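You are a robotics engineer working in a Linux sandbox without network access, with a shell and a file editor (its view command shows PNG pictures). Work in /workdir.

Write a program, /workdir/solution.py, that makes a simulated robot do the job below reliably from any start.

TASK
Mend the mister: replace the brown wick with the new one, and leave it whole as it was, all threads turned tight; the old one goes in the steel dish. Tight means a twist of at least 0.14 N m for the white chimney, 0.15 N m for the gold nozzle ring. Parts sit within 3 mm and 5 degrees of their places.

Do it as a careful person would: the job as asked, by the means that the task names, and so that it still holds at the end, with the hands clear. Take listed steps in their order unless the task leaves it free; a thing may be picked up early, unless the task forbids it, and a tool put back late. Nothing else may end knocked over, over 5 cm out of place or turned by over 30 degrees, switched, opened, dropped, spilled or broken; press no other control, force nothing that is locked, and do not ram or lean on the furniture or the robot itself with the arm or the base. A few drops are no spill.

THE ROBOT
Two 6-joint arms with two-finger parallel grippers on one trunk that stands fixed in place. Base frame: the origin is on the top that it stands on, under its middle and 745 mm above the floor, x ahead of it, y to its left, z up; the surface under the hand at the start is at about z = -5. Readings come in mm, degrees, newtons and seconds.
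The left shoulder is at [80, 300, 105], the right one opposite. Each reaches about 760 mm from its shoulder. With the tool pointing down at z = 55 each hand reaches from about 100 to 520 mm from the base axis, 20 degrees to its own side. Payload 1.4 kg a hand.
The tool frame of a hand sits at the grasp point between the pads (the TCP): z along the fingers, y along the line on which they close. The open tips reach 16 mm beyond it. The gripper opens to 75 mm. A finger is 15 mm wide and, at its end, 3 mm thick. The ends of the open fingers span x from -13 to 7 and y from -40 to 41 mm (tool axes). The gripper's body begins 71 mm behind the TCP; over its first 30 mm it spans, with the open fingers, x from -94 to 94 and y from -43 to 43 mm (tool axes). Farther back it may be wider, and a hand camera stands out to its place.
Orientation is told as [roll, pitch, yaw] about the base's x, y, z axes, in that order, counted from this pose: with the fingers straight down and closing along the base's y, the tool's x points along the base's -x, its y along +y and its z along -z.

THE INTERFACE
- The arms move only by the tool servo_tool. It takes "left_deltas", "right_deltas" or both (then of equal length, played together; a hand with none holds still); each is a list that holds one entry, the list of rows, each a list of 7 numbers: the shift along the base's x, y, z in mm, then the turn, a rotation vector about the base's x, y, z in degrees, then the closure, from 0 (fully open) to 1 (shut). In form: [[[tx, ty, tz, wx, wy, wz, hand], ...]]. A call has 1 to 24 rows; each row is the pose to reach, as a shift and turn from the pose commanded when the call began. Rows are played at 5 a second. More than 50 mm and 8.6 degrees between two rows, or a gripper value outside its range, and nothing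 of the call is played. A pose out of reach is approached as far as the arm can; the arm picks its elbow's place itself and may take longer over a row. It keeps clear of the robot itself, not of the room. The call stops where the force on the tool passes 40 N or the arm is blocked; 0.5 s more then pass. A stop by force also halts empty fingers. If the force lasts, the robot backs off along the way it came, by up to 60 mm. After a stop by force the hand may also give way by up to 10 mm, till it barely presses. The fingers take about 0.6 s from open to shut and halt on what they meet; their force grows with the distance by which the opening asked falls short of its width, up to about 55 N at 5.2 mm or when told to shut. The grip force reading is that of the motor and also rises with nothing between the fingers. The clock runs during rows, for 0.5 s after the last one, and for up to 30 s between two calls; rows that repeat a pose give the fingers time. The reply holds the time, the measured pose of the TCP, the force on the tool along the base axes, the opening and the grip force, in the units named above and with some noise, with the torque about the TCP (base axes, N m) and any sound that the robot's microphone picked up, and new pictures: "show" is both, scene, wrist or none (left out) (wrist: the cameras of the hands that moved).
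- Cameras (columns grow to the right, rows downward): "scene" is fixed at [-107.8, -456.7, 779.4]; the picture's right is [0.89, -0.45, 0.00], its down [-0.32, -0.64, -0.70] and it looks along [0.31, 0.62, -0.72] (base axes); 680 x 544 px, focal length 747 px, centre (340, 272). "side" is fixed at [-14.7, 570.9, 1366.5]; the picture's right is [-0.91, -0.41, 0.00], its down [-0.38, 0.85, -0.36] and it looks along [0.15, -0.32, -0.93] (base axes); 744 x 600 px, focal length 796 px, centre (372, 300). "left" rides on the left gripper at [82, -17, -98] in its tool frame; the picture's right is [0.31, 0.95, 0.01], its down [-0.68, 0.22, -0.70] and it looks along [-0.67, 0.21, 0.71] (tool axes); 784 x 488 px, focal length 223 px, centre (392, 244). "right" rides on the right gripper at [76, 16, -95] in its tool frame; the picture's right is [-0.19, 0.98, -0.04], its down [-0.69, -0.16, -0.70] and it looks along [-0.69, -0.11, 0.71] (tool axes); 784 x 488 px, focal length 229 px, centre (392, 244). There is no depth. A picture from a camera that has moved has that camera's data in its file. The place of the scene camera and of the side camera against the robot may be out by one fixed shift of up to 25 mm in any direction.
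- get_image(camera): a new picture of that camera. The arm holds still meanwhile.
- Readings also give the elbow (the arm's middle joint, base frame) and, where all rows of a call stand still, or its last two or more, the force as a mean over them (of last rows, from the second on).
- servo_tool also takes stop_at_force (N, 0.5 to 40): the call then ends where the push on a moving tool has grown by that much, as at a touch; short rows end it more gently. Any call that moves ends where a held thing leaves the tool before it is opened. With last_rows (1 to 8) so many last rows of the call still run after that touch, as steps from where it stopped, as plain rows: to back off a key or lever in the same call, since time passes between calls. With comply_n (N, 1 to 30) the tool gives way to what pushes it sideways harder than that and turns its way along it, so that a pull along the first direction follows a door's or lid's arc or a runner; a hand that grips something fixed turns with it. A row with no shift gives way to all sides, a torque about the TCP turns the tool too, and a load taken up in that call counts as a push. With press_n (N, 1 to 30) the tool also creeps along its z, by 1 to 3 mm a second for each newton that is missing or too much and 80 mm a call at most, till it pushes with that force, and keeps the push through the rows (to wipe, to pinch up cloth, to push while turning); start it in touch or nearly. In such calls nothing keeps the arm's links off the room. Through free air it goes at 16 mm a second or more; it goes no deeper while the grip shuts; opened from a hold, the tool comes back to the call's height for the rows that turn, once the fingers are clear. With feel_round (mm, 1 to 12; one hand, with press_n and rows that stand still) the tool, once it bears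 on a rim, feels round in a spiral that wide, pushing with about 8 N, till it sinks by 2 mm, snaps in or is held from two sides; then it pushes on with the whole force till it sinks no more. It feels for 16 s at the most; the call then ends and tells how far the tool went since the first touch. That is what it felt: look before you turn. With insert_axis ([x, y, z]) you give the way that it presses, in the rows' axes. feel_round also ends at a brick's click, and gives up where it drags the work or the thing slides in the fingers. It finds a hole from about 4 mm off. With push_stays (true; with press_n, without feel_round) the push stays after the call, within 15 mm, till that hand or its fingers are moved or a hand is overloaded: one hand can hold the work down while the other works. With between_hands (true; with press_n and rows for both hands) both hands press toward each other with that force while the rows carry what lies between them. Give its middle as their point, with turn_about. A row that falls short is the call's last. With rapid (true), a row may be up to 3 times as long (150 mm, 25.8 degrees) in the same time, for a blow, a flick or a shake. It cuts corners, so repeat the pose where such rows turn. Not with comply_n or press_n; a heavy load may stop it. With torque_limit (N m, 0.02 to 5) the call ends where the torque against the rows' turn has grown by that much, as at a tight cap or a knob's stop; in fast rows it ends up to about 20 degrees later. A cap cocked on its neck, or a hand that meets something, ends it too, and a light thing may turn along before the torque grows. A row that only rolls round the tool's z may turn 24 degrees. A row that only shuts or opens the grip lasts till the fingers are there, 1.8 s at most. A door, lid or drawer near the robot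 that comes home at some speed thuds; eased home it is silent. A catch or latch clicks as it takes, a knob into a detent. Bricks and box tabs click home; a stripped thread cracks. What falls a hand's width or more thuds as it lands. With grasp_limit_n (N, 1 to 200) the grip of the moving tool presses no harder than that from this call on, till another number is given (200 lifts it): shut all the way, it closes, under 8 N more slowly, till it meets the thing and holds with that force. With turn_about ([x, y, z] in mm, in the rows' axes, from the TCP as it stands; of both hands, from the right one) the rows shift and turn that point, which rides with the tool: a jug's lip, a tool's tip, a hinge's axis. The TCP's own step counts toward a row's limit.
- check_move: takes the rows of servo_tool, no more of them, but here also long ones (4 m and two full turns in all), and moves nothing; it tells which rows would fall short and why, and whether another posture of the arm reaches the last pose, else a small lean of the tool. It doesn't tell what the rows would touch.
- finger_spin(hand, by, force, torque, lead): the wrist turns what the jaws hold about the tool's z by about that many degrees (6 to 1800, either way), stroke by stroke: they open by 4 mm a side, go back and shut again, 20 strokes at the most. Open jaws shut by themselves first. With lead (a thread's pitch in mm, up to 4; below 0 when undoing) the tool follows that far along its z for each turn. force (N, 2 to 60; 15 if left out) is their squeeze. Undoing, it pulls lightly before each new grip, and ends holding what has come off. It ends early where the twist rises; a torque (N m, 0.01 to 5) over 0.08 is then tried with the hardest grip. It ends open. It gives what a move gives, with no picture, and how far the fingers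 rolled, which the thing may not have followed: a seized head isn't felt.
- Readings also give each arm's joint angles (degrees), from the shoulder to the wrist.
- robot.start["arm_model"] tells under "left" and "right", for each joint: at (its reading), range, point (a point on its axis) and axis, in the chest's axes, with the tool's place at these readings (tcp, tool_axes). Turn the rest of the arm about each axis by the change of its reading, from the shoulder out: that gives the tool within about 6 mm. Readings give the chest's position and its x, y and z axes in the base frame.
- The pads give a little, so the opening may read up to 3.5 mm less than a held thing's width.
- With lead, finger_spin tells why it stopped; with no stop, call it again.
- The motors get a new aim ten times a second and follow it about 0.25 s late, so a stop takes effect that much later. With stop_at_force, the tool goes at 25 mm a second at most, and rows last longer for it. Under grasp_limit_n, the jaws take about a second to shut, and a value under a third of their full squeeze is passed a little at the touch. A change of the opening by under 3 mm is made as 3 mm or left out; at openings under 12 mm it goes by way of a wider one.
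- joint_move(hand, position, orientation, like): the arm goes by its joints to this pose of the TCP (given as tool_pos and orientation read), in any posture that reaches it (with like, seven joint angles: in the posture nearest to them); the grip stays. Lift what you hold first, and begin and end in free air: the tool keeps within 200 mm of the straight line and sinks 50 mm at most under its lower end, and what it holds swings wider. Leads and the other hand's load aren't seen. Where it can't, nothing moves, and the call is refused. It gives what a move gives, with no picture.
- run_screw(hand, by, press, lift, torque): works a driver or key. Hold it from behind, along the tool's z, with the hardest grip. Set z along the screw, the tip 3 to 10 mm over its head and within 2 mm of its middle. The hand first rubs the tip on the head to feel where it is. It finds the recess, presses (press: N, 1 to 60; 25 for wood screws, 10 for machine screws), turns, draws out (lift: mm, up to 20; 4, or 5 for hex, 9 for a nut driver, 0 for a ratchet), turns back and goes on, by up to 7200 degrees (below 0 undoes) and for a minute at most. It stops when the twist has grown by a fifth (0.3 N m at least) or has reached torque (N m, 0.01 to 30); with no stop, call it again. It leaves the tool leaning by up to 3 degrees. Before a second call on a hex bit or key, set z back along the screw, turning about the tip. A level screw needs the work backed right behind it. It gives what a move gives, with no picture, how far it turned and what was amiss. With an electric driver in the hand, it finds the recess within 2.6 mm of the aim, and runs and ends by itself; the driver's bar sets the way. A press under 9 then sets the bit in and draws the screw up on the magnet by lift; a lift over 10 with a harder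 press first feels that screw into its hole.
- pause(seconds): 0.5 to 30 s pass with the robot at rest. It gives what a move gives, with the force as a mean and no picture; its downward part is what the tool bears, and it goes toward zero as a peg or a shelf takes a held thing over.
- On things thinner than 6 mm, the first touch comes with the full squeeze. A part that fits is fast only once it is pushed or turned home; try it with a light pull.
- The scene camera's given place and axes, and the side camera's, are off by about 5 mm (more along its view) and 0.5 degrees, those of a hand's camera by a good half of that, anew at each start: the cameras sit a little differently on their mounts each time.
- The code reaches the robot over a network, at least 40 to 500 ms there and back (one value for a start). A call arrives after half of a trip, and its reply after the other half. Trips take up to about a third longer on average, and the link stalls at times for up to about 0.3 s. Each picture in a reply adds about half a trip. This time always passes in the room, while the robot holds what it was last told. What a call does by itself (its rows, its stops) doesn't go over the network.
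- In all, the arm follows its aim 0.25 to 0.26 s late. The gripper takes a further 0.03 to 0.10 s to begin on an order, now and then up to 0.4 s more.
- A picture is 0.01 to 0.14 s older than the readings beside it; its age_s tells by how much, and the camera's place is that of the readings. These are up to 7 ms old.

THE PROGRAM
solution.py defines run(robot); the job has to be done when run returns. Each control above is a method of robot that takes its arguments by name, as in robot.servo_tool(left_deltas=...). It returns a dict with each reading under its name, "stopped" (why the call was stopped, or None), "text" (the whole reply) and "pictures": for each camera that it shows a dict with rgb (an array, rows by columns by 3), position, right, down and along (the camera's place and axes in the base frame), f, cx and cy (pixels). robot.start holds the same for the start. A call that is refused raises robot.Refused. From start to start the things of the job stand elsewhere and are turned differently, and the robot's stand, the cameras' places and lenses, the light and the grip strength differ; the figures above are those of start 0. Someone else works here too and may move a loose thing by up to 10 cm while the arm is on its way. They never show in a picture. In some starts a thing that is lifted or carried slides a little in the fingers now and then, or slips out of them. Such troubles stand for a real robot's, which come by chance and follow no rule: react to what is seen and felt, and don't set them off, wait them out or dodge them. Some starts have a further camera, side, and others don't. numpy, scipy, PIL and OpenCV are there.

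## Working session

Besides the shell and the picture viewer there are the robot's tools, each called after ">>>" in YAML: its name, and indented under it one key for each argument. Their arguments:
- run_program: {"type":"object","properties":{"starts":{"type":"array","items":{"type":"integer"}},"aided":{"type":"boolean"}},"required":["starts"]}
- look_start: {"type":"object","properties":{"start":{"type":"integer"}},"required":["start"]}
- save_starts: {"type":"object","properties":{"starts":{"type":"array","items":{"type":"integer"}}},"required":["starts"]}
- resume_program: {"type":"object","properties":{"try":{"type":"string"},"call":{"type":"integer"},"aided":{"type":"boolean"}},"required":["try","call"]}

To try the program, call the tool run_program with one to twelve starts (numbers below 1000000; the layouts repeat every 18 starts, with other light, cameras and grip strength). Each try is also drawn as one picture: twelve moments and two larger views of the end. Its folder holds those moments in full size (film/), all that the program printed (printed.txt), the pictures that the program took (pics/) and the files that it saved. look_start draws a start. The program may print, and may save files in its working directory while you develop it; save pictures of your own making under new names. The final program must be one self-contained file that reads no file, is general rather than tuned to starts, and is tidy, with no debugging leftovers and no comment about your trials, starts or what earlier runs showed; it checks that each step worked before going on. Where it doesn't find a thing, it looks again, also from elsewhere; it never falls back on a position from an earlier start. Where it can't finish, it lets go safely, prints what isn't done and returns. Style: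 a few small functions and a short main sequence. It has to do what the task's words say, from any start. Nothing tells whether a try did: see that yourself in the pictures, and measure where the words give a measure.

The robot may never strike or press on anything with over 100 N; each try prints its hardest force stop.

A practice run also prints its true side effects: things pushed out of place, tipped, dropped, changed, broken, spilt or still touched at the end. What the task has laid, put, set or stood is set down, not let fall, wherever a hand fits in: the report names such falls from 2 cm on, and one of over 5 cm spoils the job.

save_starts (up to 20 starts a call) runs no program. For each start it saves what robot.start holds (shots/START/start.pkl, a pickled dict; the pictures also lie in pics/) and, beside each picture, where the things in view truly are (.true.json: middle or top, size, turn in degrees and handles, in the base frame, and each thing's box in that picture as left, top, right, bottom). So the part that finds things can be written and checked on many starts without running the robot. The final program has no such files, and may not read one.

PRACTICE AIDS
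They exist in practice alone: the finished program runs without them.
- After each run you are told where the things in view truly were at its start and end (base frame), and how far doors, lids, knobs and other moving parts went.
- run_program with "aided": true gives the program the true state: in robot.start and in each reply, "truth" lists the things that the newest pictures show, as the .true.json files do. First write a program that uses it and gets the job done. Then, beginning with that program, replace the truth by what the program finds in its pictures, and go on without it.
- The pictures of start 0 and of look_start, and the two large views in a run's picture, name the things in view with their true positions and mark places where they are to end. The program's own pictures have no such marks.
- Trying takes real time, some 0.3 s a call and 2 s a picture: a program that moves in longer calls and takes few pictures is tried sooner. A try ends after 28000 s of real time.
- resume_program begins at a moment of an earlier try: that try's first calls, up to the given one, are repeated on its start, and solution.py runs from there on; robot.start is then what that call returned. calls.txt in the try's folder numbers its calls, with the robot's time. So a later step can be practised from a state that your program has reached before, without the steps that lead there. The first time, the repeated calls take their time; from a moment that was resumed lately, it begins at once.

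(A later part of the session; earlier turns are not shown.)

```bash
cd /workdir && cat src/g_job.py
```

```text
# ---------------------------------------------------------------- taking and setting down

TIP = np.array([0.0, 0.0, 15.0])  # between the fingertips, in the tool frame


@dataclass(frozen=True)
class Grip:
    """How a part is handled; lengths at scale 1."""
    tips: float  # the height on the standing part to which the fingertips reach down
    lying: float  # the height at which it is taken when it does not stand
    squeeze: float
    tilts: tuple  # leans of the tool against the standing part, the best first
    press: float = 0  # on a thread: the push that keeps the tank from turning along
    proud: float = 0  # on a thread: how far above its seat the part rests before it is turned


GRIPS = {WICK: Grip(64.5, 70, 15, (30, 20, 10, 0, 40)),
         HEAD: Grip(65.5, 74, 25, (0, 15, 30, 45)),
         CHIMNEY: Grip(70, 101, 200, (0, 12, 24), 16, 5),
         COVER: Grip(105, 110, 200, (25, 32, 18, 10)),
         RING: Grip(121.3, 124.5, 200, (0, 15, 30), 12, 2.7)}
GRIPS[OLD_WICK] = GRIPS[WICK]


def grip_width(thing):
    """The width of the top part of a thing where it is taken."""
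    shape = thing.shapes[-1]
    return 2 * thing.scale * shape.radius_at(GRIPS[shape].tips if thing.stands else GRIPS[shape].lying)


def in_fingers(thing, tilt):
    """The top part of a thing as it should lie in the tool frame."""
    shape, axis = thing.shapes[-1], rot([0, tilt, 0]) @ -UP
    if thing.stands:
        return thing.part.placed(GRIPS[shape].tips, TIP + [min(tilt / 6, 5), 0, 0], axis)
    return thing.part.placed(GRIPS[shape].lying, TIP - 0.27 * shape.radius * UP, axis)


def align(held, turn, goal):
    """The tool pose nearest to `turn` that brings a body in the tool frame to the pose of another."""
    turn = swing(turn @ held.axis, goal.axis) @ turn
    return goal.origin - turn @ held.origin, turn


def stances(hand, held, goal, rise, skip):
    """Ways to do so: (cost, tool axes, joint poses `rise` higher and there), the best first."""
    way = bearing(goal.axis)
    turns = (rot(heading(way + 90) * angle(UP, goal.axis)) @ rot(UP * (way + np.arange(0, 360, 10))[:, None])
             @ swing(DOWN @ held.axis, UP) @ DOWN)
    p = goal.origin - turns @ held.origin
    (q, miss), (above, short) = (hand.arm.solve(p + up * UP, turns, hand.limits) for up in (0, rise))
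    gaps = np.minimum(hand.clearance(q, skip, low=True), hand.clearance(above, skip, low=True))
    cost = (np.interp(gaps, (-5, 0, 20, 45), (80, 8.5, 2.5, 0))
            + short / 3 + (q[:, 5] / 70) ** 2 + length(above - hand.q) / 200)
    roll, most = np.abs(turns[:, 2, 1]), 0.45
    if not goal.stands:
        cost, most = cost + 25 * roll, 0.5 * grip_width(goal) / hand.width
    good = (roll < most) & (miss < 0.5) & (short < (20 if COVER in held.shapes else 9)) & (gaps > -5)
    return [(cost[i], turns[i], (above[i], q[i])) for i in np.argsort(cost) if good[i]]


def depth_in(thing):
    """How far the top part of a thing has to rise to be clear of the rest."""
    *rest, shape = thing.shapes
    return thing.scale * (max([s.top for s in rest] + [shape.foot]) - shape.foot)


def headroom(thing):
    """How far it is lifted before it travels."""
    return depth_in(thing) + 14 + 0.3 * thing.shapes[-1].radius


def lift(things, name):
    """The same for a named thing, which may hang on the mister."""
    thing, mister = things[name], things["mister"]
    hangs = thing is not mister and length((thing.middle - mister.origin)[:2]) < thing.shapes[-1].radius + 10
    return headroom(thing) + hangs * (mister.top[2] - thing.lowest)


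def grasps(hand, name, for_mister):
    """Ways to take the top part of a thing: (cost, tool axes, joint poses, part in the tool frame, thing).

    A wick that lies may be taken by either end, which then counts as its top.
    """
    things, ways = hand.room.things, []
    thing, mister, shape = things[name], things["mister"], things[name].shapes[-1]
    skip = [name] + ["stand"] * (name != "mister" and bool(length(thing.middle - things["stand"].foot) < 110))
    ends, rise = [thing], thing.scale * shape.radius + 25
    if thing.stands:
        rise = max(lift(things, name), thing.scale * (shape.top - GRIPS[shape].tips) + 14)
        tilts = (0,) if name == "mister" and GRIPS[shape].press else GRIPS[shape].tilts
    elif thing.axis[2] < -0.5:
        tilts = (145, -145, 155, -155)
    else:
        tilts = (55, -55, 62, -62, 68, -68, 80, -80, 90, -90, 100, -100, 112, -112, 125, -125)
        ends += [thing.pointed(-thing.axis)] * (shape in (WICK, OLD_WICK))
    for (rank, tilt), end in product(enumerate(tilts), ends):
        held = in_fingers(end, tilt)
        if for_mister:
            rank += (stances(hand, held, mister, headroom(mister.plus(shape)), ["mister"]) + [(40,)])[0][0]
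        ways += [(cost + rank, turn, q, held, end) for cost, turn, q in stances(hand, held, end, rise, skip)]
    return sorted(ways, key=lambda way: way[0])


def open_for(hand, thing):
    hand.open(grip_width(thing) + (12 if hand.balked else 26))


def reach_for(hand, name, for_mister=False):
    """Bring the open fingers round the top part of a thing; returns the part as it should lie in them."""
    things = hand.room.things
    open_for(hand, things[name])
    for _ in range(4):
        ways = grasps(hand, name, for_mister)
        _, turn, _, held, things[name] = ways[hand.travel([way[2] for way in ways])]
        moved = fit_thing(hand.view(), hand, name)
        if moved is not None and moved < 15:
            p, turn = align(held, turn, things[name])
            hand.glide(np.r_[p[:2], hand.p[2]], turn, 2)
            hand.glide(p + (4 if things[name].stands else 9) * UP, turn, 2)
            return held
        find_again(hand, name)
    raise Failed(f"the {name} could not be reached")


def clasp(hand, name, held):
    """Centre the fingers on the top part of a thing and shut them; returns whether they hold it."""
    things, turn, grip = hand.room.things, hand.turn, GRIPS[held.shapes[0]]
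    lies = not things[name].stands
    for _ in range(3):
        if fit_thing(hand.view(), hand, name, unsure_top=name == "mister" and grip.press) is None:
            return False
        p, turn = align(held, turn, things[name])
        miss = length((p - hand.p)[:2])
        hand.glide(p + 3 * lies * UP, turn)
        if miss < 4:
            break
    if lies:
        lower(hand, p, turn, 1)
    hand.shut(grip.squeeze)
    return -4 < hand.width - grip_width(things[name]) < 2.5


def pull_off(hand, name):
    """Lift the clasped top part clear of the rest of a thing. Returns False if a thread still holds it."""
    hand.ease()
    things, p, turn = hand.room.things, hand.p, hand.turn
    rise, thing = lift(things, name) + 4, things.pop(name)
    part, grip = hand.in_tool(thing.part), GRIPS[thing.shapes[-1]]
    part = part.placed(grip.lying, part.at(grip.lying) * [1, 0, 1], unit(part.axis * [1, 0, 1]))
    hand.held, hand.held_width = part, hand.width
    if thing.rest.shapes:
        things[name] = thing.rest
    if name == "mister" and grip.press:
        hand.glide(p + 10 * UP, turn, 2)
        rest = locate(hand.view(), thing.rest.shifted(4 * UP), (2, 2, 8), 1.5, [hand.load])[1]
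        if rest.origin[2] - thing.origin[2] > 5:
            lower(hand, p, turn, 1)
            things[name] = thing
            return False
        hand.held = hand.held.shifted(grip.proud * part.scale * part.axis)
    hand.move(hand.line(p + rise * UP, turn, 5))
    return True


def take(hand, name, for_mister=False):
    """Grasp and lift the top part of a thing. Returns False if a thread still holds it."""
    for _ in range(3):
        if clasp(hand, name, reach_for(hand, name, for_mister)):
            return pull_off(hand, name)
        let_go(hand)
    raise Failed(f"the fingers did not get hold of the {name}")


def let_go(hand, over=None):
    """Open the fingers and lift them off a body."""
    hand.open(min(hand.width + 24, 75))
    hand.move(hand.line(hand.p + (max(over.top[2] - hand.p[2], 0) + 35 if over else 45) * UP, hand.turn, 10))


def fit_held(hand, view):
    """Update how the held part lies in the fingers."""
    firm = locate(view, hand.load, (1.5, 0.7, 1.5), 1.5, axes=hand.turn)
    slid = locate(view, hand.load, (6, 1, 6), 8, axes=hand.turn)
    share, body = slid if slid[0] > firm[0] + 0.08 else firm
    if share > 0.4:
        hand.held = hand.in_tool(body)


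def lower(hand, p, turn, beyond=8):
    """Go down to a pose and a little beyond, till the hand bears on something. Returns the way left to the pose."""
    start, free, lag = hand.p[2], hand.read("ft_force")[2], 0.0
    for _ in range(60):
        z = hand.p[2]
        step = np.clip(min(z - p[2] - 5, start - z - 8), 2, 10)
        hand.play(hand.line(np.r_[p[:2], z - step], turn, 2.6), stop_at_force=12)
        lag, left = max(0.8 * lag + min(step - z + hand.p[2], 2.5), 0), hand.p[2] - p[2]
        if hand.read("ft_force")[2] - free > (5.5 if left < 3 else 12) or lag > 5 or left < -beyond:
            break
    hand.ease(free)
    return left


def free_spots(hand, radius):
    """Places on the table with room for a part, the best first."""
    room = hand.room
    spots = hand.arm.base + grid(*[np.arange(-450, 451, 15)] * 2, [room.table])
    gaps = np.minimum(np.min([room.distance(spots + z * UP) for z in (10, 80)], 0), room.dish.beyond(spots)) - radius
    inside, reach = room.top.depth(spots), length(spots - hand.arm.base)
    cost = (np.maximum(75 - gaps, 0) + 0.12 * length(spots - room.things["mister"].origin) + 0.2 * np.abs(reach - 270)
            + np.maximum(radius + 50 - inside, 0) + 0.4 * np.maximum(radius + 90 - room.dish.beyond(spots), 0))
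    order = np.argsort(cost)
    return spots[order[((gaps > 12) & (inside > 20 + radius / 3) & (reach < 460))[order]]]


def ways_to_park(hand, held):
    """Ways to stand a part on the table: (cost, tool axes, joint poses, the part there), the best first."""
    shape, ways = held.shapes[0], []
    spots = free_spots(hand, shape.radius * held.scale)
    for rank, spot in enumerate(spots[::1 + min(len(spots) // 40, 4)]):
        if rank >= 40 and len(ways) > 5:
            break
        goal = held.placed(shape.foot, spot, UP)
        ways += [(cost + 0.25 * rank, turn, q, goal) for cost, turn, q in stances(hand, held, goal, 30, [])[:2]]
    return sorted(ways, key=lambda way: way[0])


def park(hand):
    """Stand the held part on the table, leaving room for the cover."""
    things, shape = hand.room.things, hand.held.shapes[0]
    if COVER in things["mister"].shapes:
        things.update({"room": way[3] for way in ways_to_park(hand, in_fingers(things["mister"], 25))[:1]})
    ways = ways_to_park(hand, hand.held)
    things.pop("room", None)
    _, turn, _, goal = ways[hand.travel([way[2] for way in ways])]
    fit_held(hand, hand.view())
    p, turn = align(hand.held, turn, goal)
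    hand.glide(p + 8 * UP, turn, 3)
    lower(hand, p, turn, 14)
    things[shape.name] = part = hand.load.placed(shape.foot, hand.load.foot, UP)
    let_go(hand, part)


def aim(hand, deeper, aside):
    """Hold the part just over its place on the mister. Returns the tool's pose there, or None if the mister is gone.

    `deeper` is how much lower the part is, along the camera's line of sight, than it looks; `aside` shifts the aim.
    """
    things, shape = hand.room.things, hand.held.shapes[0]
    whole = things["mister"].plus(shape)
    ways = stances(hand, hand.held, whole, headroom(whole), ["mister"])
    turn = ways[hand.travel([way[2] for way in ways])][1]
    for gap in (10, 5):
        view = hand.view()
        fit_held(hand, view)
        if shape is not COVER and fit_thing(view, hand, "mister") is None:
            return None
        p, turn = align(hand.held, turn, things["mister"])
        ray = view.eye - things["mister"].top
        p += deeper * ray / ray[2] + aside
        hand.glide(p + (depth_in(whole) + gap) * UP, turn, spot=hand.held.foot)
    return p, turn


def slide_home(hand, p, turn, depth):
    """Lower the held part into its place; returns whether it went in."""
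    shape = hand.held.shapes[0]
    if shape is not WICK:
        return lower(hand, p + GRIPS[shape].proud * hand.held.scale * UP, turn) < 3.5
    if lower(hand, p + (depth + 3) * UP, turn, 14) > -10:
        return False
    hand.shut(4)  # held lightly, the wick swivels to follow the bore
    lower(hand, p, turn, 0)
    return True


def put_on(hand):
    """Bring the held part to its place on the mister, without letting go; returns whether it went on."""
    things, shape = hand.room.things, hand.held.shapes[0]
    depth, deeper = depth_in(things["mister"].plus(shape)), 0.0
    if shape is COVER:
        find_again(hand, "mister")
    for attempt in range(7):
        pose = aim(hand, deeper, 2.5 * (attempt > 2) * heading(90 * attempt))
        if pose:
            p, turn = pose
            if slide_home(hand, p, turn, depth):
                things["mister"], hand.held = things["mister"].plus(shape), None
                return True
            early = hand.p[2] - p[2] - depth
            deeper += early * (abs(early) < 7)
            hand.move(hand.line(p + (depth + 20) * UP, turn, 5))
        if attempt % 2 or not pose:
            find_again(hand, "mister")
    return False


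def ways_to_lay(hand, places, level, inside):
    """Tool poses that hold the load about on its side, just above a level, the best first.

    `inside` tells for the load's two ends how well they lie within bounds.
    """
    held, n = hand.held, len(places)
    turns, spare = random_turns(n, 38) @ DOWN, np.maximum(RANDOM.normal(0, 12, n), 0)
    halves, steep = turns @ (held.top - held.middle), np.abs(turns @ held.axis)[:, 2]
    fall = np.abs(halves[:, 2]) + spare
    middles = np.c_[places[:, :2], level + held.shapes[0].radius * held.scale * np.sqrt(1 - steep ** 2) + fall]
    p, within = middles - turns @ held.middle, inside(middles + halves, middles - halves)
    p, turns, fall, steep, within = (x[(within > 14) & (fall < 40)] for x in (p, turns, fall, steep, within))
    (q, miss), (above, short) = (hand.arm.solve(p + up * UP, turns, hand.limits) for up in (0, 45))
    gaps = np.minimum(hand.clearance(q, low=True), hand.clearance(above))
    fingers = (hand.arm.balls(q, gripper_balls(hand.width, hand.camera)[:8])[:, -8:] @ [0, 0, 1, -1]).min(1) - level
    cost = (np.maximum(fall, 11) + 40 * np.maximum(steep - 0.35, 0) + 0.8 * np.maximum(18 - gaps, 0)
            + 0.3 * np.maximum(30 - within, 0) + short + np.maximum(6 - fingers, 0))
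    good = (miss < 0.5) & (gaps > 3) & (fingers > 0)
    return [(p[i], turns[i], (above[i], q[i])) for i in np.argsort(cost) if good[i]]


def lay(hand, p, turn):
    hand.glide(p + 10 * UP, turn, 3)
    lower(hand, p, turn, 4)
    hand.open(hand.width + 10)
    hand.move(hand.line(hand.p + 60 * UP, hand.turn, 8))


def lay_in_dish(hand):
    room = hand.room
    if not meet_dish(hand, room.dish.centre, 6):
        raise Failed("the dish is not to be seen")
    fit_held(hand, hand.view())
    for _ in range(3):
        dish = room.dish
        ways = ways_to_lay(hand, dish.centre + RANDOM.normal(0, 18, (6000, 3)), room.table + DISH_FLOOR,
                           lambda top, foot: -np.maximum(dish.beyond(top), dish.beyond(foot)))
        p, turn, _ = ways[hand.travel([way[2] for way in ways])]
        fit_dish(hand.view(), hand, dish.centre)
        if length(room.dish.centre - dish.centre) < 14:
            break
    lay(hand, p + room.dish.centre - dish.centre, turn)


def lies_handy(hand, part):
    """Whether a part, once it has come down on its side, can be taken so that it can be stood up."""
    part = part.pointed(leaning(100, bearing(part.axis)))
    part = part.shifted((hand.room.table - part.lowest) * UP)
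    return any(cost < 10 for tilt in (55, -55) for cost, *_ in stances(hand, in_fingers(part, tilt), part, 45, []))


def lay_handy(hand):
    """Lay the held part on its side, its top towards the arm, for a better grip."""
    spots = np.resize(free_spots(hand, 30)[:300], (12000, 3))
    ways = ways_to_lay(hand, spots, hand.room.table,
                       lambda top, foot: 60 * (unit(top - foot) * unit(hand.arm.base - foot)).sum(1))
    ways = [*islice((way for way in ways[:300] if lies_handy(hand, hand.held.moved(way[1], way[0]))), 4), *ways]
    p, turn, _ = ways[hand.travel([way[2] for way in ways])]
    part = hand.load
    lay(hand, p, turn)
    find_loose(hand, part.shapes[0], part.middle)


def set_down(hand):
    """Stand the held part on the table or, if it is a wick or held unsuitably for that, lay it there."""
    if hand.held.shapes[0] not in (WICK, OLD_WICK):
        with suppress(NoWay):
            return park(hand)
    lay_handy(hand)


# ---------------------------------------------------------------- threads

def stroke_range(hand):
    """The tool's axes at the clockwise end of the widest free turn about the mister, and that turn's size."""
    mister = hand.room.things["mister"]
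    turns = rot(UP * (bearing(mister.origin - hand.arm.base) + np.arange(-110, 111, 5))[:, None]) @ DOWN
    q, miss = hand.arm.solve(mister.origin - turns @ in_fingers(mister, 0).origin, turns, hand.limits)
    gaps = hand.clearance(q, ["mister"]) * (miss < 0.5) * (np.abs(q[:, 5]) < 108)
    for margin in (18, 28, 40, 10):
        runs = [(min(np.argmin(np.r_[gaps[i:], 0] > margin) - 1, 35), i) for i in range(len(gaps))]
        steps, first = max(runs, key=lambda run: (run[0], -abs(run[1] + run[0] / 2 - 22)))
        if steps >= 8 and (gaps[first:first + steps + 1].min() > 40 or hand.allows(q[first:first + steps + 1:2])):
            return turns[first], 5 * steps
    raise Failed("there is no room to turn the hand")


def spin(hand, by, step=7.5, **options):
    """Turn the tool about the vertical through its fingertips."""
    angles = np.linspace(0, by, 2 + int(abs(by) / step))[1:, None]
    turns, roll = rot(UP * angles) @ hand.turn, hand.arm.chain(hand.q[None])[3][0, 5, 2] * np.eye(6)[5]
    path = hand.arm.solve(hand.p + hand.turn @ TIP - turns @ TIP, turns, hand.limits, hand.q + angles * roll)[0]
    return hand.play(path, **options)


def regrip(hand, clockwise):
    """Clasp the mister's top part anew, at the start of a stroke, and bear down. Returns the stroke's size."""
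    things = hand.room.things
    held = in_fingers(things["mister"], 0)
    for _ in range(3):
        open_for(hand, things["mister"])
        turn, size = stroke_range(hand)
        p, turn = align(held, rot(UP * size * clockwise) @ turn, things["mister"])
        if length(hand.p - p) > 15 or angle(hand.turn[:, 2], -UP) > 6:
            let_go(hand, things["mister"])
            reach_for(hand, "mister")
            continue
        hand.move(hand.line(p + 2 * UP, hand.turn))
        now, then = ((bearing(-axes[:, 0]) - bearing(p - hand.arm.base) + 180) % 360 for axes in (hand.turn, turn))
        spin(hand, then - now)
        hand.glide(p, turn, 2)
        if clasp(hand, "mister", held):
            hand.servo(np.zeros((3, 6)), press_n=GRIPS[held.shapes[0]].press)
            return size
        let_go(hand, things["mister"])
        reach_for(hand, "mister")
    raise Failed(f"the fingers did not get hold of the {held.shapes[0].name}")


def unscrew(hand):
    """Undo the mister's top part and lift it off."""
    shape, turned = reach_for(hand, "mister").shapes[0], 0
    while turned < 2200:
        size = regrip(hand, False)
        jammed = spin(hand, size, press_n=GRIPS[shape].press, **({"torque_limit": 0.3} if turned > 100 else {}))
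        turned += size
        if (jammed or turned > 950) and pull_off(hand, "mister"):
            return
    raise Failed(f"the {shape.name} does not come off")


def tighten(hand, size, press):
    """Turn on in small steps while the twist rises; returns whether it is tight, and the twist as read."""
    twists = [0.0]
    while size > 0 and (len(twists) < 10 or twists[-1] > 0.15):
        step = 2.5 if twists[-1] > 0.18 or len(twists) == 1 else 5
        spin(hand, -step, press_n=press)
        twists.append(hand.read("ft_torque")[2])
        if twists[-1] > 0.45 or min(twists[-2:]) > 0.31:
            return True, twists[-1]
        size -= step
    return False, twists[-1]


def screw_down(hand):
    """Turn the mister's top part till it is tight, and let go. Returns False if it got tight too soon: it is cocked."""
    shape = hand.room.things["mister"].shapes[-1]
    press, snug, tight, turned = GRIPS[shape].press, False, False, 0
    hand.room.loose.discard(shape)
    for _ in range(40):
        size = regrip(hand, True)
        before = hand.turn
        if snug:
            tight, twist = tighten(hand, size, press + 4)
            snug = twist > 0.15
        else:
            snug = spin(hand, -size, 7.5 if turned < 300 else 4, press_n=press, torque_limit=0.14)
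        turned += length(rotvec(hand.turn @ before.T))
        if tight:
            let_go(hand, hand.room.things["mister"])
            return turned > 400
        if turned > 2200:
            break
    raise Failed(f"the {shape.name} does not get tight")


# ---------------------------------------------------------------- checks and mishaps

def sits(view, mister, slack=3.5, least=FOUND):
    """Whether the mister's top part shows within some millimetres of its place."""
    rest = locate(view, mister.rest, (3, 3, 2), 1, [mister.part])[1]
    seat = rest.plus(mister.shapes[-1]).part
    share, part = locate(view, seat, (2, 2, slack), 2.5, [rest])
    return share > least and length(part.middle - seat.middle) < slack and angle(part.axis, UP) < 5


def seen_in_place(hand):
    mister, used = hand.room.things["mister"], []
    return any(sits(hand.look_at(mister.part.middle, 60, 170, used, ["mister"]), mister) for _ in range(3))


def find_dropped(hand):
    """Find a part that slipped: back in its seat, or loose."""
    things, lost, shape, used = hand.room.things, hand.load, hand.held.shapes[0], []
    let_go(hand)
    for _ in range(2 if length((things["mister"].origin - lost.middle)[:2]) < 70 + shape.radius else 0):
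        bare, things["mister"] = things["mister"], things["mister"].plus(shape)
        view = hand.look_at(bare.top, 60, 190, used, ["mister"])
        fit_thing(view, hand, "mister", 30)
        if sits(view, things["mister"], 4 + 1.3 * GRIPS[shape].proud, 0.66):
            hand.room.loose.add(shape)
            return
        things["mister"] = bare
        fit_thing(view, hand, "mister", 30)
    if shape is WICK and length((things["stand"].origin - lost.middle)[:2]) < 30:
        things["stand"] = things["stand"].plus(WICK)
        find_again(hand, "stand")
    else:
        find_loose(hand, shape, lost.middle)


def wick_in_dish(hand):
    room, used = hand.room, []
    for _ in range(3):
        view = hand.look_at(room.dish.centre, 70, 200, used)
        if any(room.dish.beyond(spot) < -5 for _, spot in warm_spots(view, room.table + 10, 9)):
            return True
    return False


def hand_for(hand, *places):
    """The hand to work at some places: this one, unless the other reaches them much better."""
    def strain(h):
        flat = np.multiply(places, [1, 1, 0])
        behind_trunk = np.maximum(85 - rod_distance(0 * UP, h.arm.base, flat), 0)
        return max(length(flat - h.arm.base) + 5 * behind_trunk) + 400 * h.balked

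    if strain(hand) < max(strain(hand.other) + 60, 520):
        return hand
    hand.rise()
    return call_in(hand.other)


@contextmanager
def working(hand, *places):
    """Lends the hand that suits the places. What it cannot deliver is set down, what slips is found again."""
    survey(hand)
    worker = hand_for(hand, *places)
    try:
        try:
            yield worker
        except Bumped:
            worker.move(worker.line(worker.p + 50 * UP, worker.turn))
            if not survey(worker):
                raise
            if worker.held:
                set_down(worker)
        except NoWay:
            hand.room.air.extent += 15  # the next attempt may venture a little farther
            if not worker.held:
                raise
            set_down(worker)
        hand.balked = hand.other.balked = 0
    except NoWay:
        if worker.held:
            raise
        worker.balked += 1
    except Slipped:
        find_dropped(worker)
    if worker is not hand:
        worker.rise()


# ---------------------------------------------------------------- the job

def take_off(hand, shape):
    """Take the mister's top part off and stand it on the table."""
    things = hand.room.things
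    for _ in range(6):
        name = shape.name if shape.name in things else "mister"
        with working(hand, things[name].middle) as worker:
            screwed = name == "mister" and GRIPS[shape].press and shape not in hand.room.loose
            if screwed or not take(worker, name):
                unscrew(worker)
            set_down(worker)
        part = things.get(shape.name)
        if part and things["mister"].local(part.middle)[0] > TANK.radius + shape.radius + 6:
            return
    raise Failed(f"the {shape.name} could not be taken off")


def discard(hand, wick):
    """Take the wick out and lay it in the dish."""
    room, things = hand.room, hand.room.things
    for _ in range(6):
        name = wick.name if wick.name in things else "mister"
        with working(hand, things[name].middle, room.dish.centre) as worker:
            take(worker, name)
            lay_in_dish(worker)
            if not wick_in_dish(worker):
                find_loose(worker, wick, room.dish.centre)
        if wick.name in things and room.dish.beyond(things[wick.name].middle) < 0:
            del things[wick.name]
        if wick.name not in things and wick not in things["mister"].shapes:
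            return
    raise Failed(f"the {wick.name} did not get into the dish")


def put_back(hand, shape):
    """Put a part on the mister, screw it down if it has a thread, and see that it sits."""
    things, threaded = hand.room.things, GRIPS[shape].press > 0
    for _ in range(8):
        if shape not in things["mister"].shapes:
            name = shape.name if shape.name in things else "stand"
            with working(hand, things[name].middle, things["mister"].origin) as worker:
                take(worker, name, True)
                if not put_on(worker):
                    set_down(worker)
                elif not threaded or worker is not hand:
                    let_go(worker, things["mister"])
        if shape in things["mister"].shapes:
            if (not threaded or screw_down(hand)) and seen_in_place(hand):
                return
            take_off(hand, shape)
    raise Failed(f"the {shape.name} does not sit")


def give_up(hands):
    """Set down what is held and lift the hands clear, as far as that is possible."""
    for hand in hands:
        if hand.held:
            with suppress(Exception):
                set_down(hand)
        if hand.home is not None:
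            with suppress(Exception):
                let_go(hand)
                hand.rise()


JOB = ((take_off, RING), (take_off, COVER), (take_off, CHIMNEY), (take_off, HEAD), (discard, OLD_WICK),
       (put_back, WICK), (put_back, HEAD), (put_back, CHIMNEY), (put_back, COVER), (put_back, RING))
WORDS = {take_off: "take off the {}", discard: "lay the {} in the dish", put_back: "fit the {}"}


def run(robot):
    room, to_do = Room(), list(JOB)
    left, right = hands = [Hand(robot, side, room) for side in ("left", "right")]
    left.other, right.other = right, left
    try:
        hand = explore(robot, hands)
        for step, shape in JOB:
            step(hand, shape)
            to_do.pop(0)
        hand.rise()
    except Exception as trouble:
        undone = [WORDS[step].format(shape.name) for step, shape in to_do] or ["lift the hand clear"]
        print(f"Stopped: {trouble}. Not done: {', '.join(undone)}.")
        give_up(hands)
```

```bash
cd /workdir && cat src/f_find.py
```

```text
# ---------------------------------------------------------------- finding things on the table

# The leaflet's larger drawings: place on its face (across, up), radius, darkness, warmth.
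DRAWINGS = np.array([[-149, 195, 42, 1, -1], [-50, 175, 30, 0.35, -0.3], [51, 177, 30, 0.35, -0.3],
                     [152, 172, 26, 0.35, -0.3], [-157, 32, 24, 0.35, -0.3], [-154, 80, 26, 0.8, 1.5],
                     [-55, 52, 22, 0.3, 0.5], [47, 84, 38, 0.8, 1.5], [47, 32, 30, 1, -1], [149, 68, 45, 0.8, 1.5]])


def leaflet_scores(view, places, yaw):
    """How well the print shows in a picture with the leaflet at each place."""
    spots = grid(np.linspace(-190, 190, 13), np.linspace(18, 265, 9))
    ink = np.clip((DRAWINGS[:, 2] - cdist(spots, DRAWINGS[:, :2])) / 24 + 0.5, 0, 1) @ DRAWINGS[:, 3:]
    turn = rot(UP * yaw)
    face = np.c_[spots[:, 0], 0.45 * spots[:, 1] - 96, 0.89 * spots[:, 1]] @ turn.T
    facing = unit(view.eye - places - face.mean(0)) @ turn @ [0, -0.89, 0.45] > 0.15
    colour, seen = view.read(view.colours, view.project(places[facing, None] + face))
    weight = seen[..., None] / np.maximum(seen.sum(1), 1)[:, None, None]
    a, b = (x - (x * weight).sum(1, keepdims=True) for x in (colour, ink))
    ab, aa, bb = ((x * y * weight).sum((1, 2)) for x, y in ((a, b), (a, a), (b, b)))
    scores = np.zeros(len(places))
    scores[facing] = ab / np.sqrt((aa + 0.02) * (bb + 0.05)) * np.sqrt(seen.mean(1))
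    return scores


def find_leaflet(views, table, near=None):
    """The leaflet's foot centre and yaw, with a score from 0 up."""
    def best(places, yaws):
        places = np.c_[places, np.full(len(places), table)]
        scores = np.array([np.linalg.norm([np.maximum(leaflet_scores(v, places, yaw), 0) ** 1.5 for v in views], axis=0)
                           for yaw in yaws])
        i, j = np.unravel_index(scores.argmax(), scores.shape)
        return scores[i, j] ** (2 / 3), places[j], yaws[i]

    place, yaw = near or best(grid(np.arange(-500, 800, 24), np.arange(-700, 700, 24)), np.arange(0, 360, 10))[1:]
    return best(place[:2] + grid(*[np.arange(-48, 49, 6)] * 2), yaw + np.arange(-12, 13, 3))


def warm_spots(view, z, radius):
    """Places on level z that are warmer in colour than their surroundings, the clearest first."""
    top = view.overhead(z)
    warmth, seen = top.tone[..., 0] - top.tone[..., 2], np.float32(top.hidden == 0)
    far = np.linalg.norm(grid(*[np.arange(-40, 41) * CELL] * 2), axis=1).reshape(81, 81) / radius
    means = []
    for zone in (far < 0.8, (far > 1.5) & (far < 2)):
        total, share = (cv2.filter2D(x, -1, np.float32(zone / zone.sum())) for x in (warmth * seen, seen))
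        means.append((total / np.maximum(share, 0.01), share))
    score = (means[0][0] - means[1][0]) * np.minimum(1.5 * means[0][1], 1) * (means[1][1] > 0.2)
    v, u = np.nonzero((score == cv2.dilate(score, np.ones((25, 25)))) & (score > 0.12))
    return sorted(zip(score[v, u], top.ground(np.c_[u, v], z)), key=lambda spot: -spot[0])


def edgy_spots(view, z):
    """Places on level z where edges crowd, each with its score."""
    top = view.overhead(z)
    score = cv2.GaussianBlur(length(top.edge_map(0.8)) * (top.hidden == 0), (0, 0), 3.5)
    v, u = np.nonzero((score == cv2.dilate(score, np.ones((17, 17)))) & (score > 0.3))
    return list(zip(score[v, u], top.ground(np.c_[u, v], z)))


def find_dish(view, table):
    """The rounded rectangle that fits best on the level of the dish's rim: (score, dish)."""
    top = view.overhead(table + DISH_RIM - 2, 0.41)
    field = np.float32(top.edge_map(1.2) * (top.hidden == 0)[..., None])
    cells = grid(*[np.arange(-36, 37) * CELL] * 2, [0])[:, [1, 0, 2]] * [1, -1, 1]
    found = []
    for size, yaw in product(grid((138, 150, 162), (102, 117)), range(0, 180, 9)):
        gap = Dish(0 * UP, yaw, size).beyond(cells).reshape(73, 73) / CELL
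        gy, gx = np.gradient(gap)
        rim = np.exp(-gap ** 2)
        kernel = np.dstack([gx * gx - gy * gy, 2 * gx * gy]) * rim[..., None]
        score = sum(cv2.filter2D(field[..., i], -1, np.float32(kernel[..., i] / rim.sum())) for i in (0, 1))
        _, peak, _, where = cv2.minMaxLoc(score)
        agree = (cv2.getRectSubPix(field[..., 0], (73, 73), where) * kernel[..., 0]
                 + cv2.getRectSubPix(field[..., 1], (73, 73), where) * kernel[..., 1])
        side = ((bearing(cells @ rot(UP * yaw) / [*size, 1]) + 405) // 90 % 4).astype(int)
        weakest = (np.bincount(side, agree.ravel()) / np.bincount(side, rim.ravel())).min()
        found.append((0.6 * peak + 0.4 * weakest, Dish(top.ground(where, table + DISH_RIM - 2), yaw, size)))
    return max(found, key=lambda f: f[0])


def in_front(view, hand, name):
    """The bodies that may hide a thing."""
    things = hand.room.things
    return [body for key, body in things.items() if key != name and STAND not in body.shapes
            and rod_distance(body.middle, view.eye, things[name].middle) < 130] + ([hand.load] if hand.held else [])


def fit_thing(view, hand, name, radius=0, unsure_top=False, least=FOUND):
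    """Update the place of a thing from a picture, if it shows there; returns how far it moved."""
    thing = hand.room.things[name]
    guess, others = thing, in_front(view, hand, name)
    if unsure_top:
        guess, others = thing.rest, others + [thing.part.shifted(2 * UP)]
    upright = abs(thing.axis[2]) > 0.999
    slack = (5, 5, 2 if upright and name != "stand" else 5)
    share, body = locate(view, guess, slack, 1.0 if upright else 4.0, others, radius=radius)
    if share > least:
        height = thing.shapes[-1].foot if upright else thing.shapes[-1].top
        hand.room.things[name] = settled(thing.placed(height, body.at(height), thing.axis if upright else body.axis))
        return length(body.at(height) - thing.at(height))


# ---------------------------------------------------------------- exploring the table

def hide_robot(view, hand, own=True):
    """Mark the robot as hidden in a picture, which is that hand's own or a fixed camera's."""
    for each in (hand, hand.other):
        view.hide_balls(each.balls(each.q[None])[0, :8 if own and each is hand else None])
        view.hide(each.arm.base + FOOT_PLATE * grid([-1, 1], [-1, 1], [0, 1]))
        view.hide_balls([[*(each.arm.base + 55 * UP), 50]])
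    view.hide_balls([[0, 0, 15, 62], *np.c_[np.linspace(*TRUNK[1][:2], 20), np.full(20, 29)]])
    return view


def without_known(view, room, skip=()):
    """A copy of a picture in which the things found so far are hidden."""
    view = copy(view)
    view.hidden = view.hidden.copy()
    if room.leaflet:
        view.hide(room.leaflet[0] + LEAFLET @ room.leaflet[1].T, 8)
    for name, body in room.things.items():
        if name not in skip:
            circle = body.scale * heading(np.arange(0, 360, 30)) @ swing(UP, body.axis).T
            view.hide(np.vstack([body.at(z) + (r + 4) * circle for shape in body.shapes for r, z in shape.drums.T]))
    return view


def look_round(hand, views, targets=None, distance=360):
    """Yields the pictures at hand, then, one by one, new ones of the targets or of the table all round."""
    yield list(views)
    used, ways = [], np.sign(-hand.arm.base[1]) * np.array([0, 70, -70, 140, -140, 35, -35, 180, 105, -105])
    for target in hand.arm.base / 2 + [120, 0, 0] + 330 * heading(ways) if targets is None else targets:
        views.append(hide_robot(hand.look_at(target, 120, distance, used), hand))
        yield views[-1:]


def search(name, batches, propose, confirm):
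    """Try the places that the pictures suggest for a thing, taking more pictures till one is confirmed."""
    spots, tried = [], []
    for batch in batches:
        spots += [spot for view in batch for spot in propose(view)
                  if sum(length(spot[1] - place) < 50 for place in tried[-8:]) < 3]
        for _ in range(2):
            if spots:
                scores, places = (np.array(x) for x in zip(*spots))
                tried.append(places[((cdist(places, places) < 60) @ scores ** 3 + scores ** 3).argmax()])
                if confirm(tried[-1]):
                    return
                spots = [spot for spot in spots if length(spot[1] - tried[-1]) > 50]
    raise Failed(f"the {name} was not found")


def mister_spots(view):
    fits = [locate(view, Body(STACK, spot * [1, 1, 0] - 5 * UP, UP, scale), (10, 10, 8), 0.7, radius=20)
            for _, spot in warm_spots(view, 75, 52)[:3] for scale in (1.03, 1.11)]
    return [(share, body.origin) for share, body in fits if share > 0.5]


def fit_offsets(hand, looks, known, doubt):
    """Joint offsets, and the mister's place and scale, that agree best with looks at it from several postures."""
    motors = np.array([motor for motor, _ in looks])
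    rays = np.array([(body.middle - hand.camera) / body.scale for _, body in looks])
    axes = np.array([body.axis for _, body in looks])

    def misfit(x):
        p, turn = hand.arm.chain(motors + x[:6])[:2]
        middles = p + np.einsum("nij,nj->ni", turn, hand.camera + x[9] * rays)
        leans = np.degrees(np.einsum("nij,nj->ni", turn, axes)[:, :2])
        middle = replace(known, origin=x[6:9], scale=x[9]).middle
        return np.r_[(middles - middle).ravel(), 1.3 * leans.ravel(), x[:6] / 2.5,
                     (x[6:] - [*known.origin, known.scale]) / doubt]

    x = least_squares(misfit, np.r_[hand.offset, known.origin, known.scale], loss="soft_l1", f_scale=2).x
    return x[:6], replace(known, origin=x[6:9], scale=x[9]), np.abs(misfit(x)[:3 * len(looks)]).max()


def calibrate(hand, doubt):
    """Learn a hand's joint offsets from looks at the mister. Returns the pictures, or None if it is not there."""
    things, looks, views, used = hand.room.things, [], [], []
    known = things["mister"]
    for attempt in range(12):
        view = hand.look_at(things["mister"].middle, 70, 180 if looks else 280, used, ["mister"])
        slack = 12 if len(looks) < 2 else 5
        for radius in (20, 130):
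            share, body = locate(view, things["mister"], (slack,) * 3, slack / 3, radius=radius)
            if share > FOUND:
                break
        else:
            if attempt > 1 and not looks:
                return None
            continue
        views.append(hide_robot(view, hand))
        looks.append((hand.motors, hand.in_tool(body)))
        offset, mister, misfit = fit_offsets(hand, looks, known, doubt)
        if misfit > 8 or length(mister.origin - known.origin) > 70:
            looks, known = looks[-1:], replace(known, origin=np.r_[body.origin[:2], known.origin[2]])
            offset, mister, misfit = fit_offsets(hand, looks, known, doubt)
        hand.correct(offset)
        things["mister"], hand.room.floor = mister, min(hand.room.floor, 100)
        if len(looks) >= min(6, 14 - attempt):
            return views


def call_in(hand):
    """Raise the second hand and bring its frame into line with the first's."""
    things = hand.room.things
    if hand.home is None:
        hand.rise()
        known = things["mister"]
        if not calibrate(hand, (25, 25, 6, 0.004)):
            raise Failed(f"the {hand.side} hand does not see the mister")
        if length(known.origin - things["mister"].origin) < 35:
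            hand.arm.shift, things["mister"] = known.origin - things["mister"].origin, known
            hand.correct(hand.offset)
    return hand


def place_leaflet(room, views, near=None):
    score, foot, yaw = find_leaflet(views, room.table, near)
    if score > 0.52:
        room.leaflet = foot, rot(UP * yaw)
    return score > 0.52


def meet_mister(hand, views, place):
    room = hand.room
    room.things["mister"] = Body(STACK, np.r_[place[:2], room.table], UP, 1.07)
    room.air.add(place, 170)
    looks = calibrate(hand, (25, 25, 4, 0.06))
    if not looks:
        del room.things["mister"]
        return False
    room.table = room.things["mister"].origin[2]
    room.cover(room.things["mister"].origin, 100, 170)
    foot, axes = room.leaflet
    looks.append(hide_robot(hand.look_at(foot + axes @ [0, -30, 130], 170, 380, []), hand))
    for view in looks:
        hand.place_camera(view)
    place_leaflet(room, looks, (foot, bearing(axes[:, 0])))
    room.cover(room.leaflet[0] + LEAFLET @ room.leaflet[1].T, -10, 0)
    views += looks
    return True


def plate_spots(view, room):
    return [spot for spot in warm_spots(without_known(view, room, ["stand"]), room.table + 10, 42) if spot[0] > 0.17]


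def meet_stand(hand, place):
    """The stand is confirmed by its wooden plate and by the wick on it, seen in one place from two sides."""
    room, things, used, seen = hand.room, hand.room.things, [], []
    stand = Body((STAND, WICK), place, UP, things["mister"].scale)
    things["stand"] = stand.placed(STAND.foot, np.r_[place[:2], room.table])
    for attempt in range(6):
        view = hide_robot(hand.look_at(things["stand"].at(45), 50, 190, used, ["stand"]), hand)
        plates = [spot for _, spot in plate_spots(view, room) if length(spot - place) < 150]
        if attempt and not plates and not seen:
            break
        for plate in plates[:1]:
            things["stand"] = stand.placed(STAND.foot, np.r_[plate[:2], room.table])
            if fit_thing(view, hand, "stand", 30) is not None:
                if any(length(things["stand"].origin - old) < 9 for old in seen):
                    room.cover(plate, 60, 110)
                    return True
                seen.append(things["stand"].origin)
    del things["stand"]
    return False


def dish_spots(view, room):
    score, dish = find_dish(without_known(view, room), room.table)
    return [(score, dish.centre)] if score > 0.25 else []


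def fit_dish(view, hand, place):
    """Update the dish from a picture that shows its whole rim near a place, or most of it just there."""
    room = hand.room
    view = without_known(hide_robot(view, hand), room)
    if hand.held:
        view.hide_balls(hand.load.balls())
    score, dish = find_dish(view, room.table)
    if score < 0.28 or length(dish.centre - place) > (160 if score > 0.48 else 30):
        return False
    room.dish = dish
    room.cover(dish.centre, 90, 120)
    return True


def meet_dish(hand, place, looks=2):
    used = []
    return any(fit_dish(hand.look_at(place, 80 + 20 * i, 260 + 30 * i, used), hand, place) for i in range(looks))


def seek(name, hand, views, spots, meet):
    """Search the table with one hand and, if that fails, with the other."""
    def search_with(seeker, known):
        search(name, look_round(seeker, known), lambda view: spots(view, hand.room), lambda spot: meet(seeker, spot))

    try:
        search_with(hand, views)
    except Failed:
        hand.rise()
        search_with(call_in(hand.other), [])
        hand.other.rise()


def explore(robot, hands):
    """Find the leaflet, the mister, the stand and the dish; returns the hand nearest to the mister."""
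    room, pictures = hands[0].room, robot.start["pictures"]
    views = [hide_robot(View(pictures[name]), hands[0], False) for name in pictures if name not in ("left", "right")]
    place = max(sum(map(mister_spots, views), [(0, hands[0].p)]), key=lambda spot: spot[0])[1]
    views += [hide_robot(hand.view(pictures[hand.side]), hand) for hand in hands]
    hand = min(hands, key=lambda hand: length(hand.arm.base - place))
    hand.rise()
    if not any(place_leaflet(room, views) for _ in look_round(hand, views)):
        raise Failed("the leaflet, which the arms have to keep clear of, was not found")
    room.floor = 165
    search("mister", look_round(hand, views), lambda view: mister_spots(without_known(view, room)),
           lambda spot: meet_mister(hand, views, spot))
    seek("stand", hand, views, plate_spots, meet_stand)
    seek("dish", hand, views, dish_spots, meet_dish)
    room.floor = room.table
    return hand


# ---------------------------------------------------------------- finding things again

def resting_poses(room, shape, place):
    """The ways in which a loose part may rest at a place: flat or askew, on the table or on the mister."""
    mister = room.things["mister"]
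    near = length((place - mister.origin)[:2]) < 80 + shape.radius
    levels = np.arange(room.table + 3, min(mister.top[2], 90) if near else room.table + 4, 24 * mister.scale)
    for lean in shape.rests + (24, 47, 70):
        for way in range(0, 360, 360 if lean in (0, 180) else 30 if lean < (30 if shape.radius < 5 else 90) else 15):
            part = Body((shape,), place, UP, mister.scale).pointed(leaning(lean, way))
            for level in levels:
                yield part.shifted((level - part.lowest) * UP)


def settled(part):
    """The part set to a lean at which it rests on the table, if it is near one."""
    lean = angle(UP, part.axis)
    rest = min(part.shapes[-1].rests, key=lambda rest: abs(rest - lean))
    return part.pointed(leaning(rest, bearing(part.axis))) if abs(rest - lean) < 7 else part


def wrong_way_round(view, head):
    """Whether the light disc on the mist head's top is missing there, or shows at its foot."""
    facing = head.axis @ unit(view.eye - head.middle)
    disc = (head.top if facing > 0 else head.foot) + 5 * heading(np.arange(0, 360, 45)) @ swing(UP, head.axis).T
    bulk = head.balls()[0, :3] + 8 * unit(square(1))
    tones = [view.read(view.tone, view.project(points))[0].mean(1) for points in (disc, bulk)]
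    return abs(facing) > 0.25 and (np.median(tones[0]) - np.percentile(tones[1], 25) > 0.25) != (facing > 0)


def fit_loose(view, room, guess):
    """Fit a loose part near a guess: (score, part), the score 0 if it cannot be the part."""
    others = [body for body in room.things.values()
              if STAND not in body.shapes and length(body.middle - guess.middle) < 200]
    share, part = locate(view, guess, [4 + guess.shapes[0].radius / 10] * 3, 5, others)
    in_sight = view.read(view.hidden, view.project(view.outline(part, others)[0]))[1].sum()
    likely = (share > 0.62 and in_sight > 0.6 * len(view.outline(part)[0]) and view.off_colour(part) < 1
              and room.distance(part.middle, room.things) > -8
              and not (HEAD in part.shapes and wrong_way_round(view, part)))
    return likely * (share - 0.08 * (settled(part) is part)), part


def loose_fits(view, room, shape, place, n):
    """Up to n fits of a loose part within some centimetres of a place."""
    shifts = 2.5 * square(16)
    gaps = room.distance(np.r_[place[:2], room.table + 10] + shifts, ["mister", "stand"])
    shifts = shifts[gaps > shape.radius / 4 - 8]
    poses = resting_poses(room, shape, place) if len(shifts) else []
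    guesses = likeliest([slide(view, pose, shifts, [room.things["mister"]]) for pose in poses], n)
    return [fit for fit in (fit_loose(view, room, guess) for guess in guesses) if fit[0]]


def meet_part(hand, shape, place):
    """A loose part is confirmed by its outline, seen in one pose from two sides."""
    room, used, seen = hand.room, [], []
    enough, near = (1.3, 18) if shape is COVER else (1.5, 11)  # the cover is large, and its rims are faint
    for attempt in range(4):
        view = hide_robot(hand.look_at(place, 45, 130 + shape.radius, used), hand)
        again = [(score + before, part) for before, old in seen for score, part in [fit_loose(view, room, old)]
                 if score + before > enough and length(part.middle - old.middle) < near
                 and angle(part.axis, old.axis) < 12]
        if again:
            room.things[shape.name] = settled(likeliest(again, 1)[0])
            return True
        seen += loose_fits(view, room, shape, place, 8)
        if seen:
            place = likeliest(seen, 1)[0].middle
        elif attempt:
            break
    return False


def ring_vote(view, ring):
    """Above 0 if the ring seems to show the face that it should, below 0 if the other.

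    Only the underside has a bevel round the hole, which glints as the outer edge does.
    """
    facing = ring.axis @ unit(view.eye - ring.middle)
    spokes = ring.scale * heading(np.arange(0, 380, 10)) @ swing(UP, ring.axis).T
    uv = view.project((ring.top if facing > 0 else ring.foot) + spokes[:, None] * np.arange(5.5, 18, 0.5)[:, None])
    red = cv2.blur(cv2.remap(view.tone, np.float32(uv), None, cv2.INTER_CUBIC), (1, 3))[1:-1, :, 0]
    glints = (red[:, 3:-3] - np.maximum(red[:, :-6], red[:, 6:])).max(0)
    inner, outer = glints[4:9].max(), glints[11:].max()
    clear = abs(facing) > 0.3 and length(view.eye - ring.middle) < 300 and view.read(view.hidden, uv)[1].all()
    return clear * np.sign(facing) * np.clip(0.04 + outer / 4 - inner, -0.12, 0.1)


def orient_ring(hand):
    """See which way round the loose ring lies."""
    things, name, used, votes = hand.room.things, RING.name, [], 0
    for _ in range(16):
        view = hand.look_at(things[name].middle, 30, 125, used, [name])
        del used[:-3]
        if fit_thing(view, hand, name, 20) is not None:
            votes += ring_vote(view, things[name])
        if abs(votes) > 0.3:
            break
    if votes < 0:
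        things[name] = things[name].pointed(-things[name].axis)


def find_loose(hand, shape, place):
    """Search for a part round a place: on the table, and on what stands there."""
    room, place = hand.room, np.r_[place[:2], hand.room.table]
    targets = place + np.vstack([0 * UP, 0 * UP, 170 * heading(np.arange(0, 720, 144)), 0 * UP])

    def propose(view):
        spots = edgy_spots(without_known(view, room, ["stand"]), room.table + 8)
        spots += [(0.6, room.things["mister"].origin + 55 * heading(way)) for way in (45, 135, 225, 315)]
        spots = [(score * np.exp(-length(spot - place) / 400), spot)
                 for score, spot in spots if room.top.depth(spot) > -80]
        return [(score, part.middle)
                for spot in likeliest(spots, 9) for score, part in loose_fits(view, room, shape, spot, 3)]

    with room.keeping_above(shape.top - shape.foot + 10):
        search(shape.name, look_round(hand, [], targets, 270), propose, lambda spot: meet_part(hand, shape, spot))
        if shape is RING:
            orient_ring(hand)


def look_for(hand, name, distances):
    """Update the place of a thing that may have been moved, with a look from each distance till it shows."""
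    used = []
    views = (hand.look_at(hand.room.things[name].middle, 60, distance, used, [name]) for distance in distances)
    return any(fit_thing(view, hand, name, radius, least=least) is not None
               for view in views for radius, least in ((20, 0.7), (130, FOUND), (20, FOUND)))


def find_again(hand, name):
    """Find a thing that may have been moved or knocked over."""
    things = hand.room.things
    thing = things[name]
    if name == "mister":
        if not look_for(hand, name, (200, 260, 300, 260, 330)):
            raise Failed("the mister is not to be seen")
    elif name == "stand":
        if not meet_stand(hand, thing.origin):
            things[name] = thing.rest
            find_loose(hand, WICK, thing.middle)
    elif not look_for(hand, name, (200, 260)):
        find_loose(hand, things.pop(name).shapes[0], thing.middle)


def survey(hand):
    """Look from above at the tall parts on the table, which the hands pass closely; returns whether one has moved."""
    room, moved = hand.room, False
    for name in sorted(room.things.keys() & {COVER.name, CHIMNEY.name}):
        before = room.things[name]
        with room.keeping_above(90), suppress(NoWay):
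            look_for(hand, name, (270, 310, 310))
        if length(room.things[name].middle - before.middle) > 15:
            moved = True
        else:
            room.things[name] = before
    return moved
```

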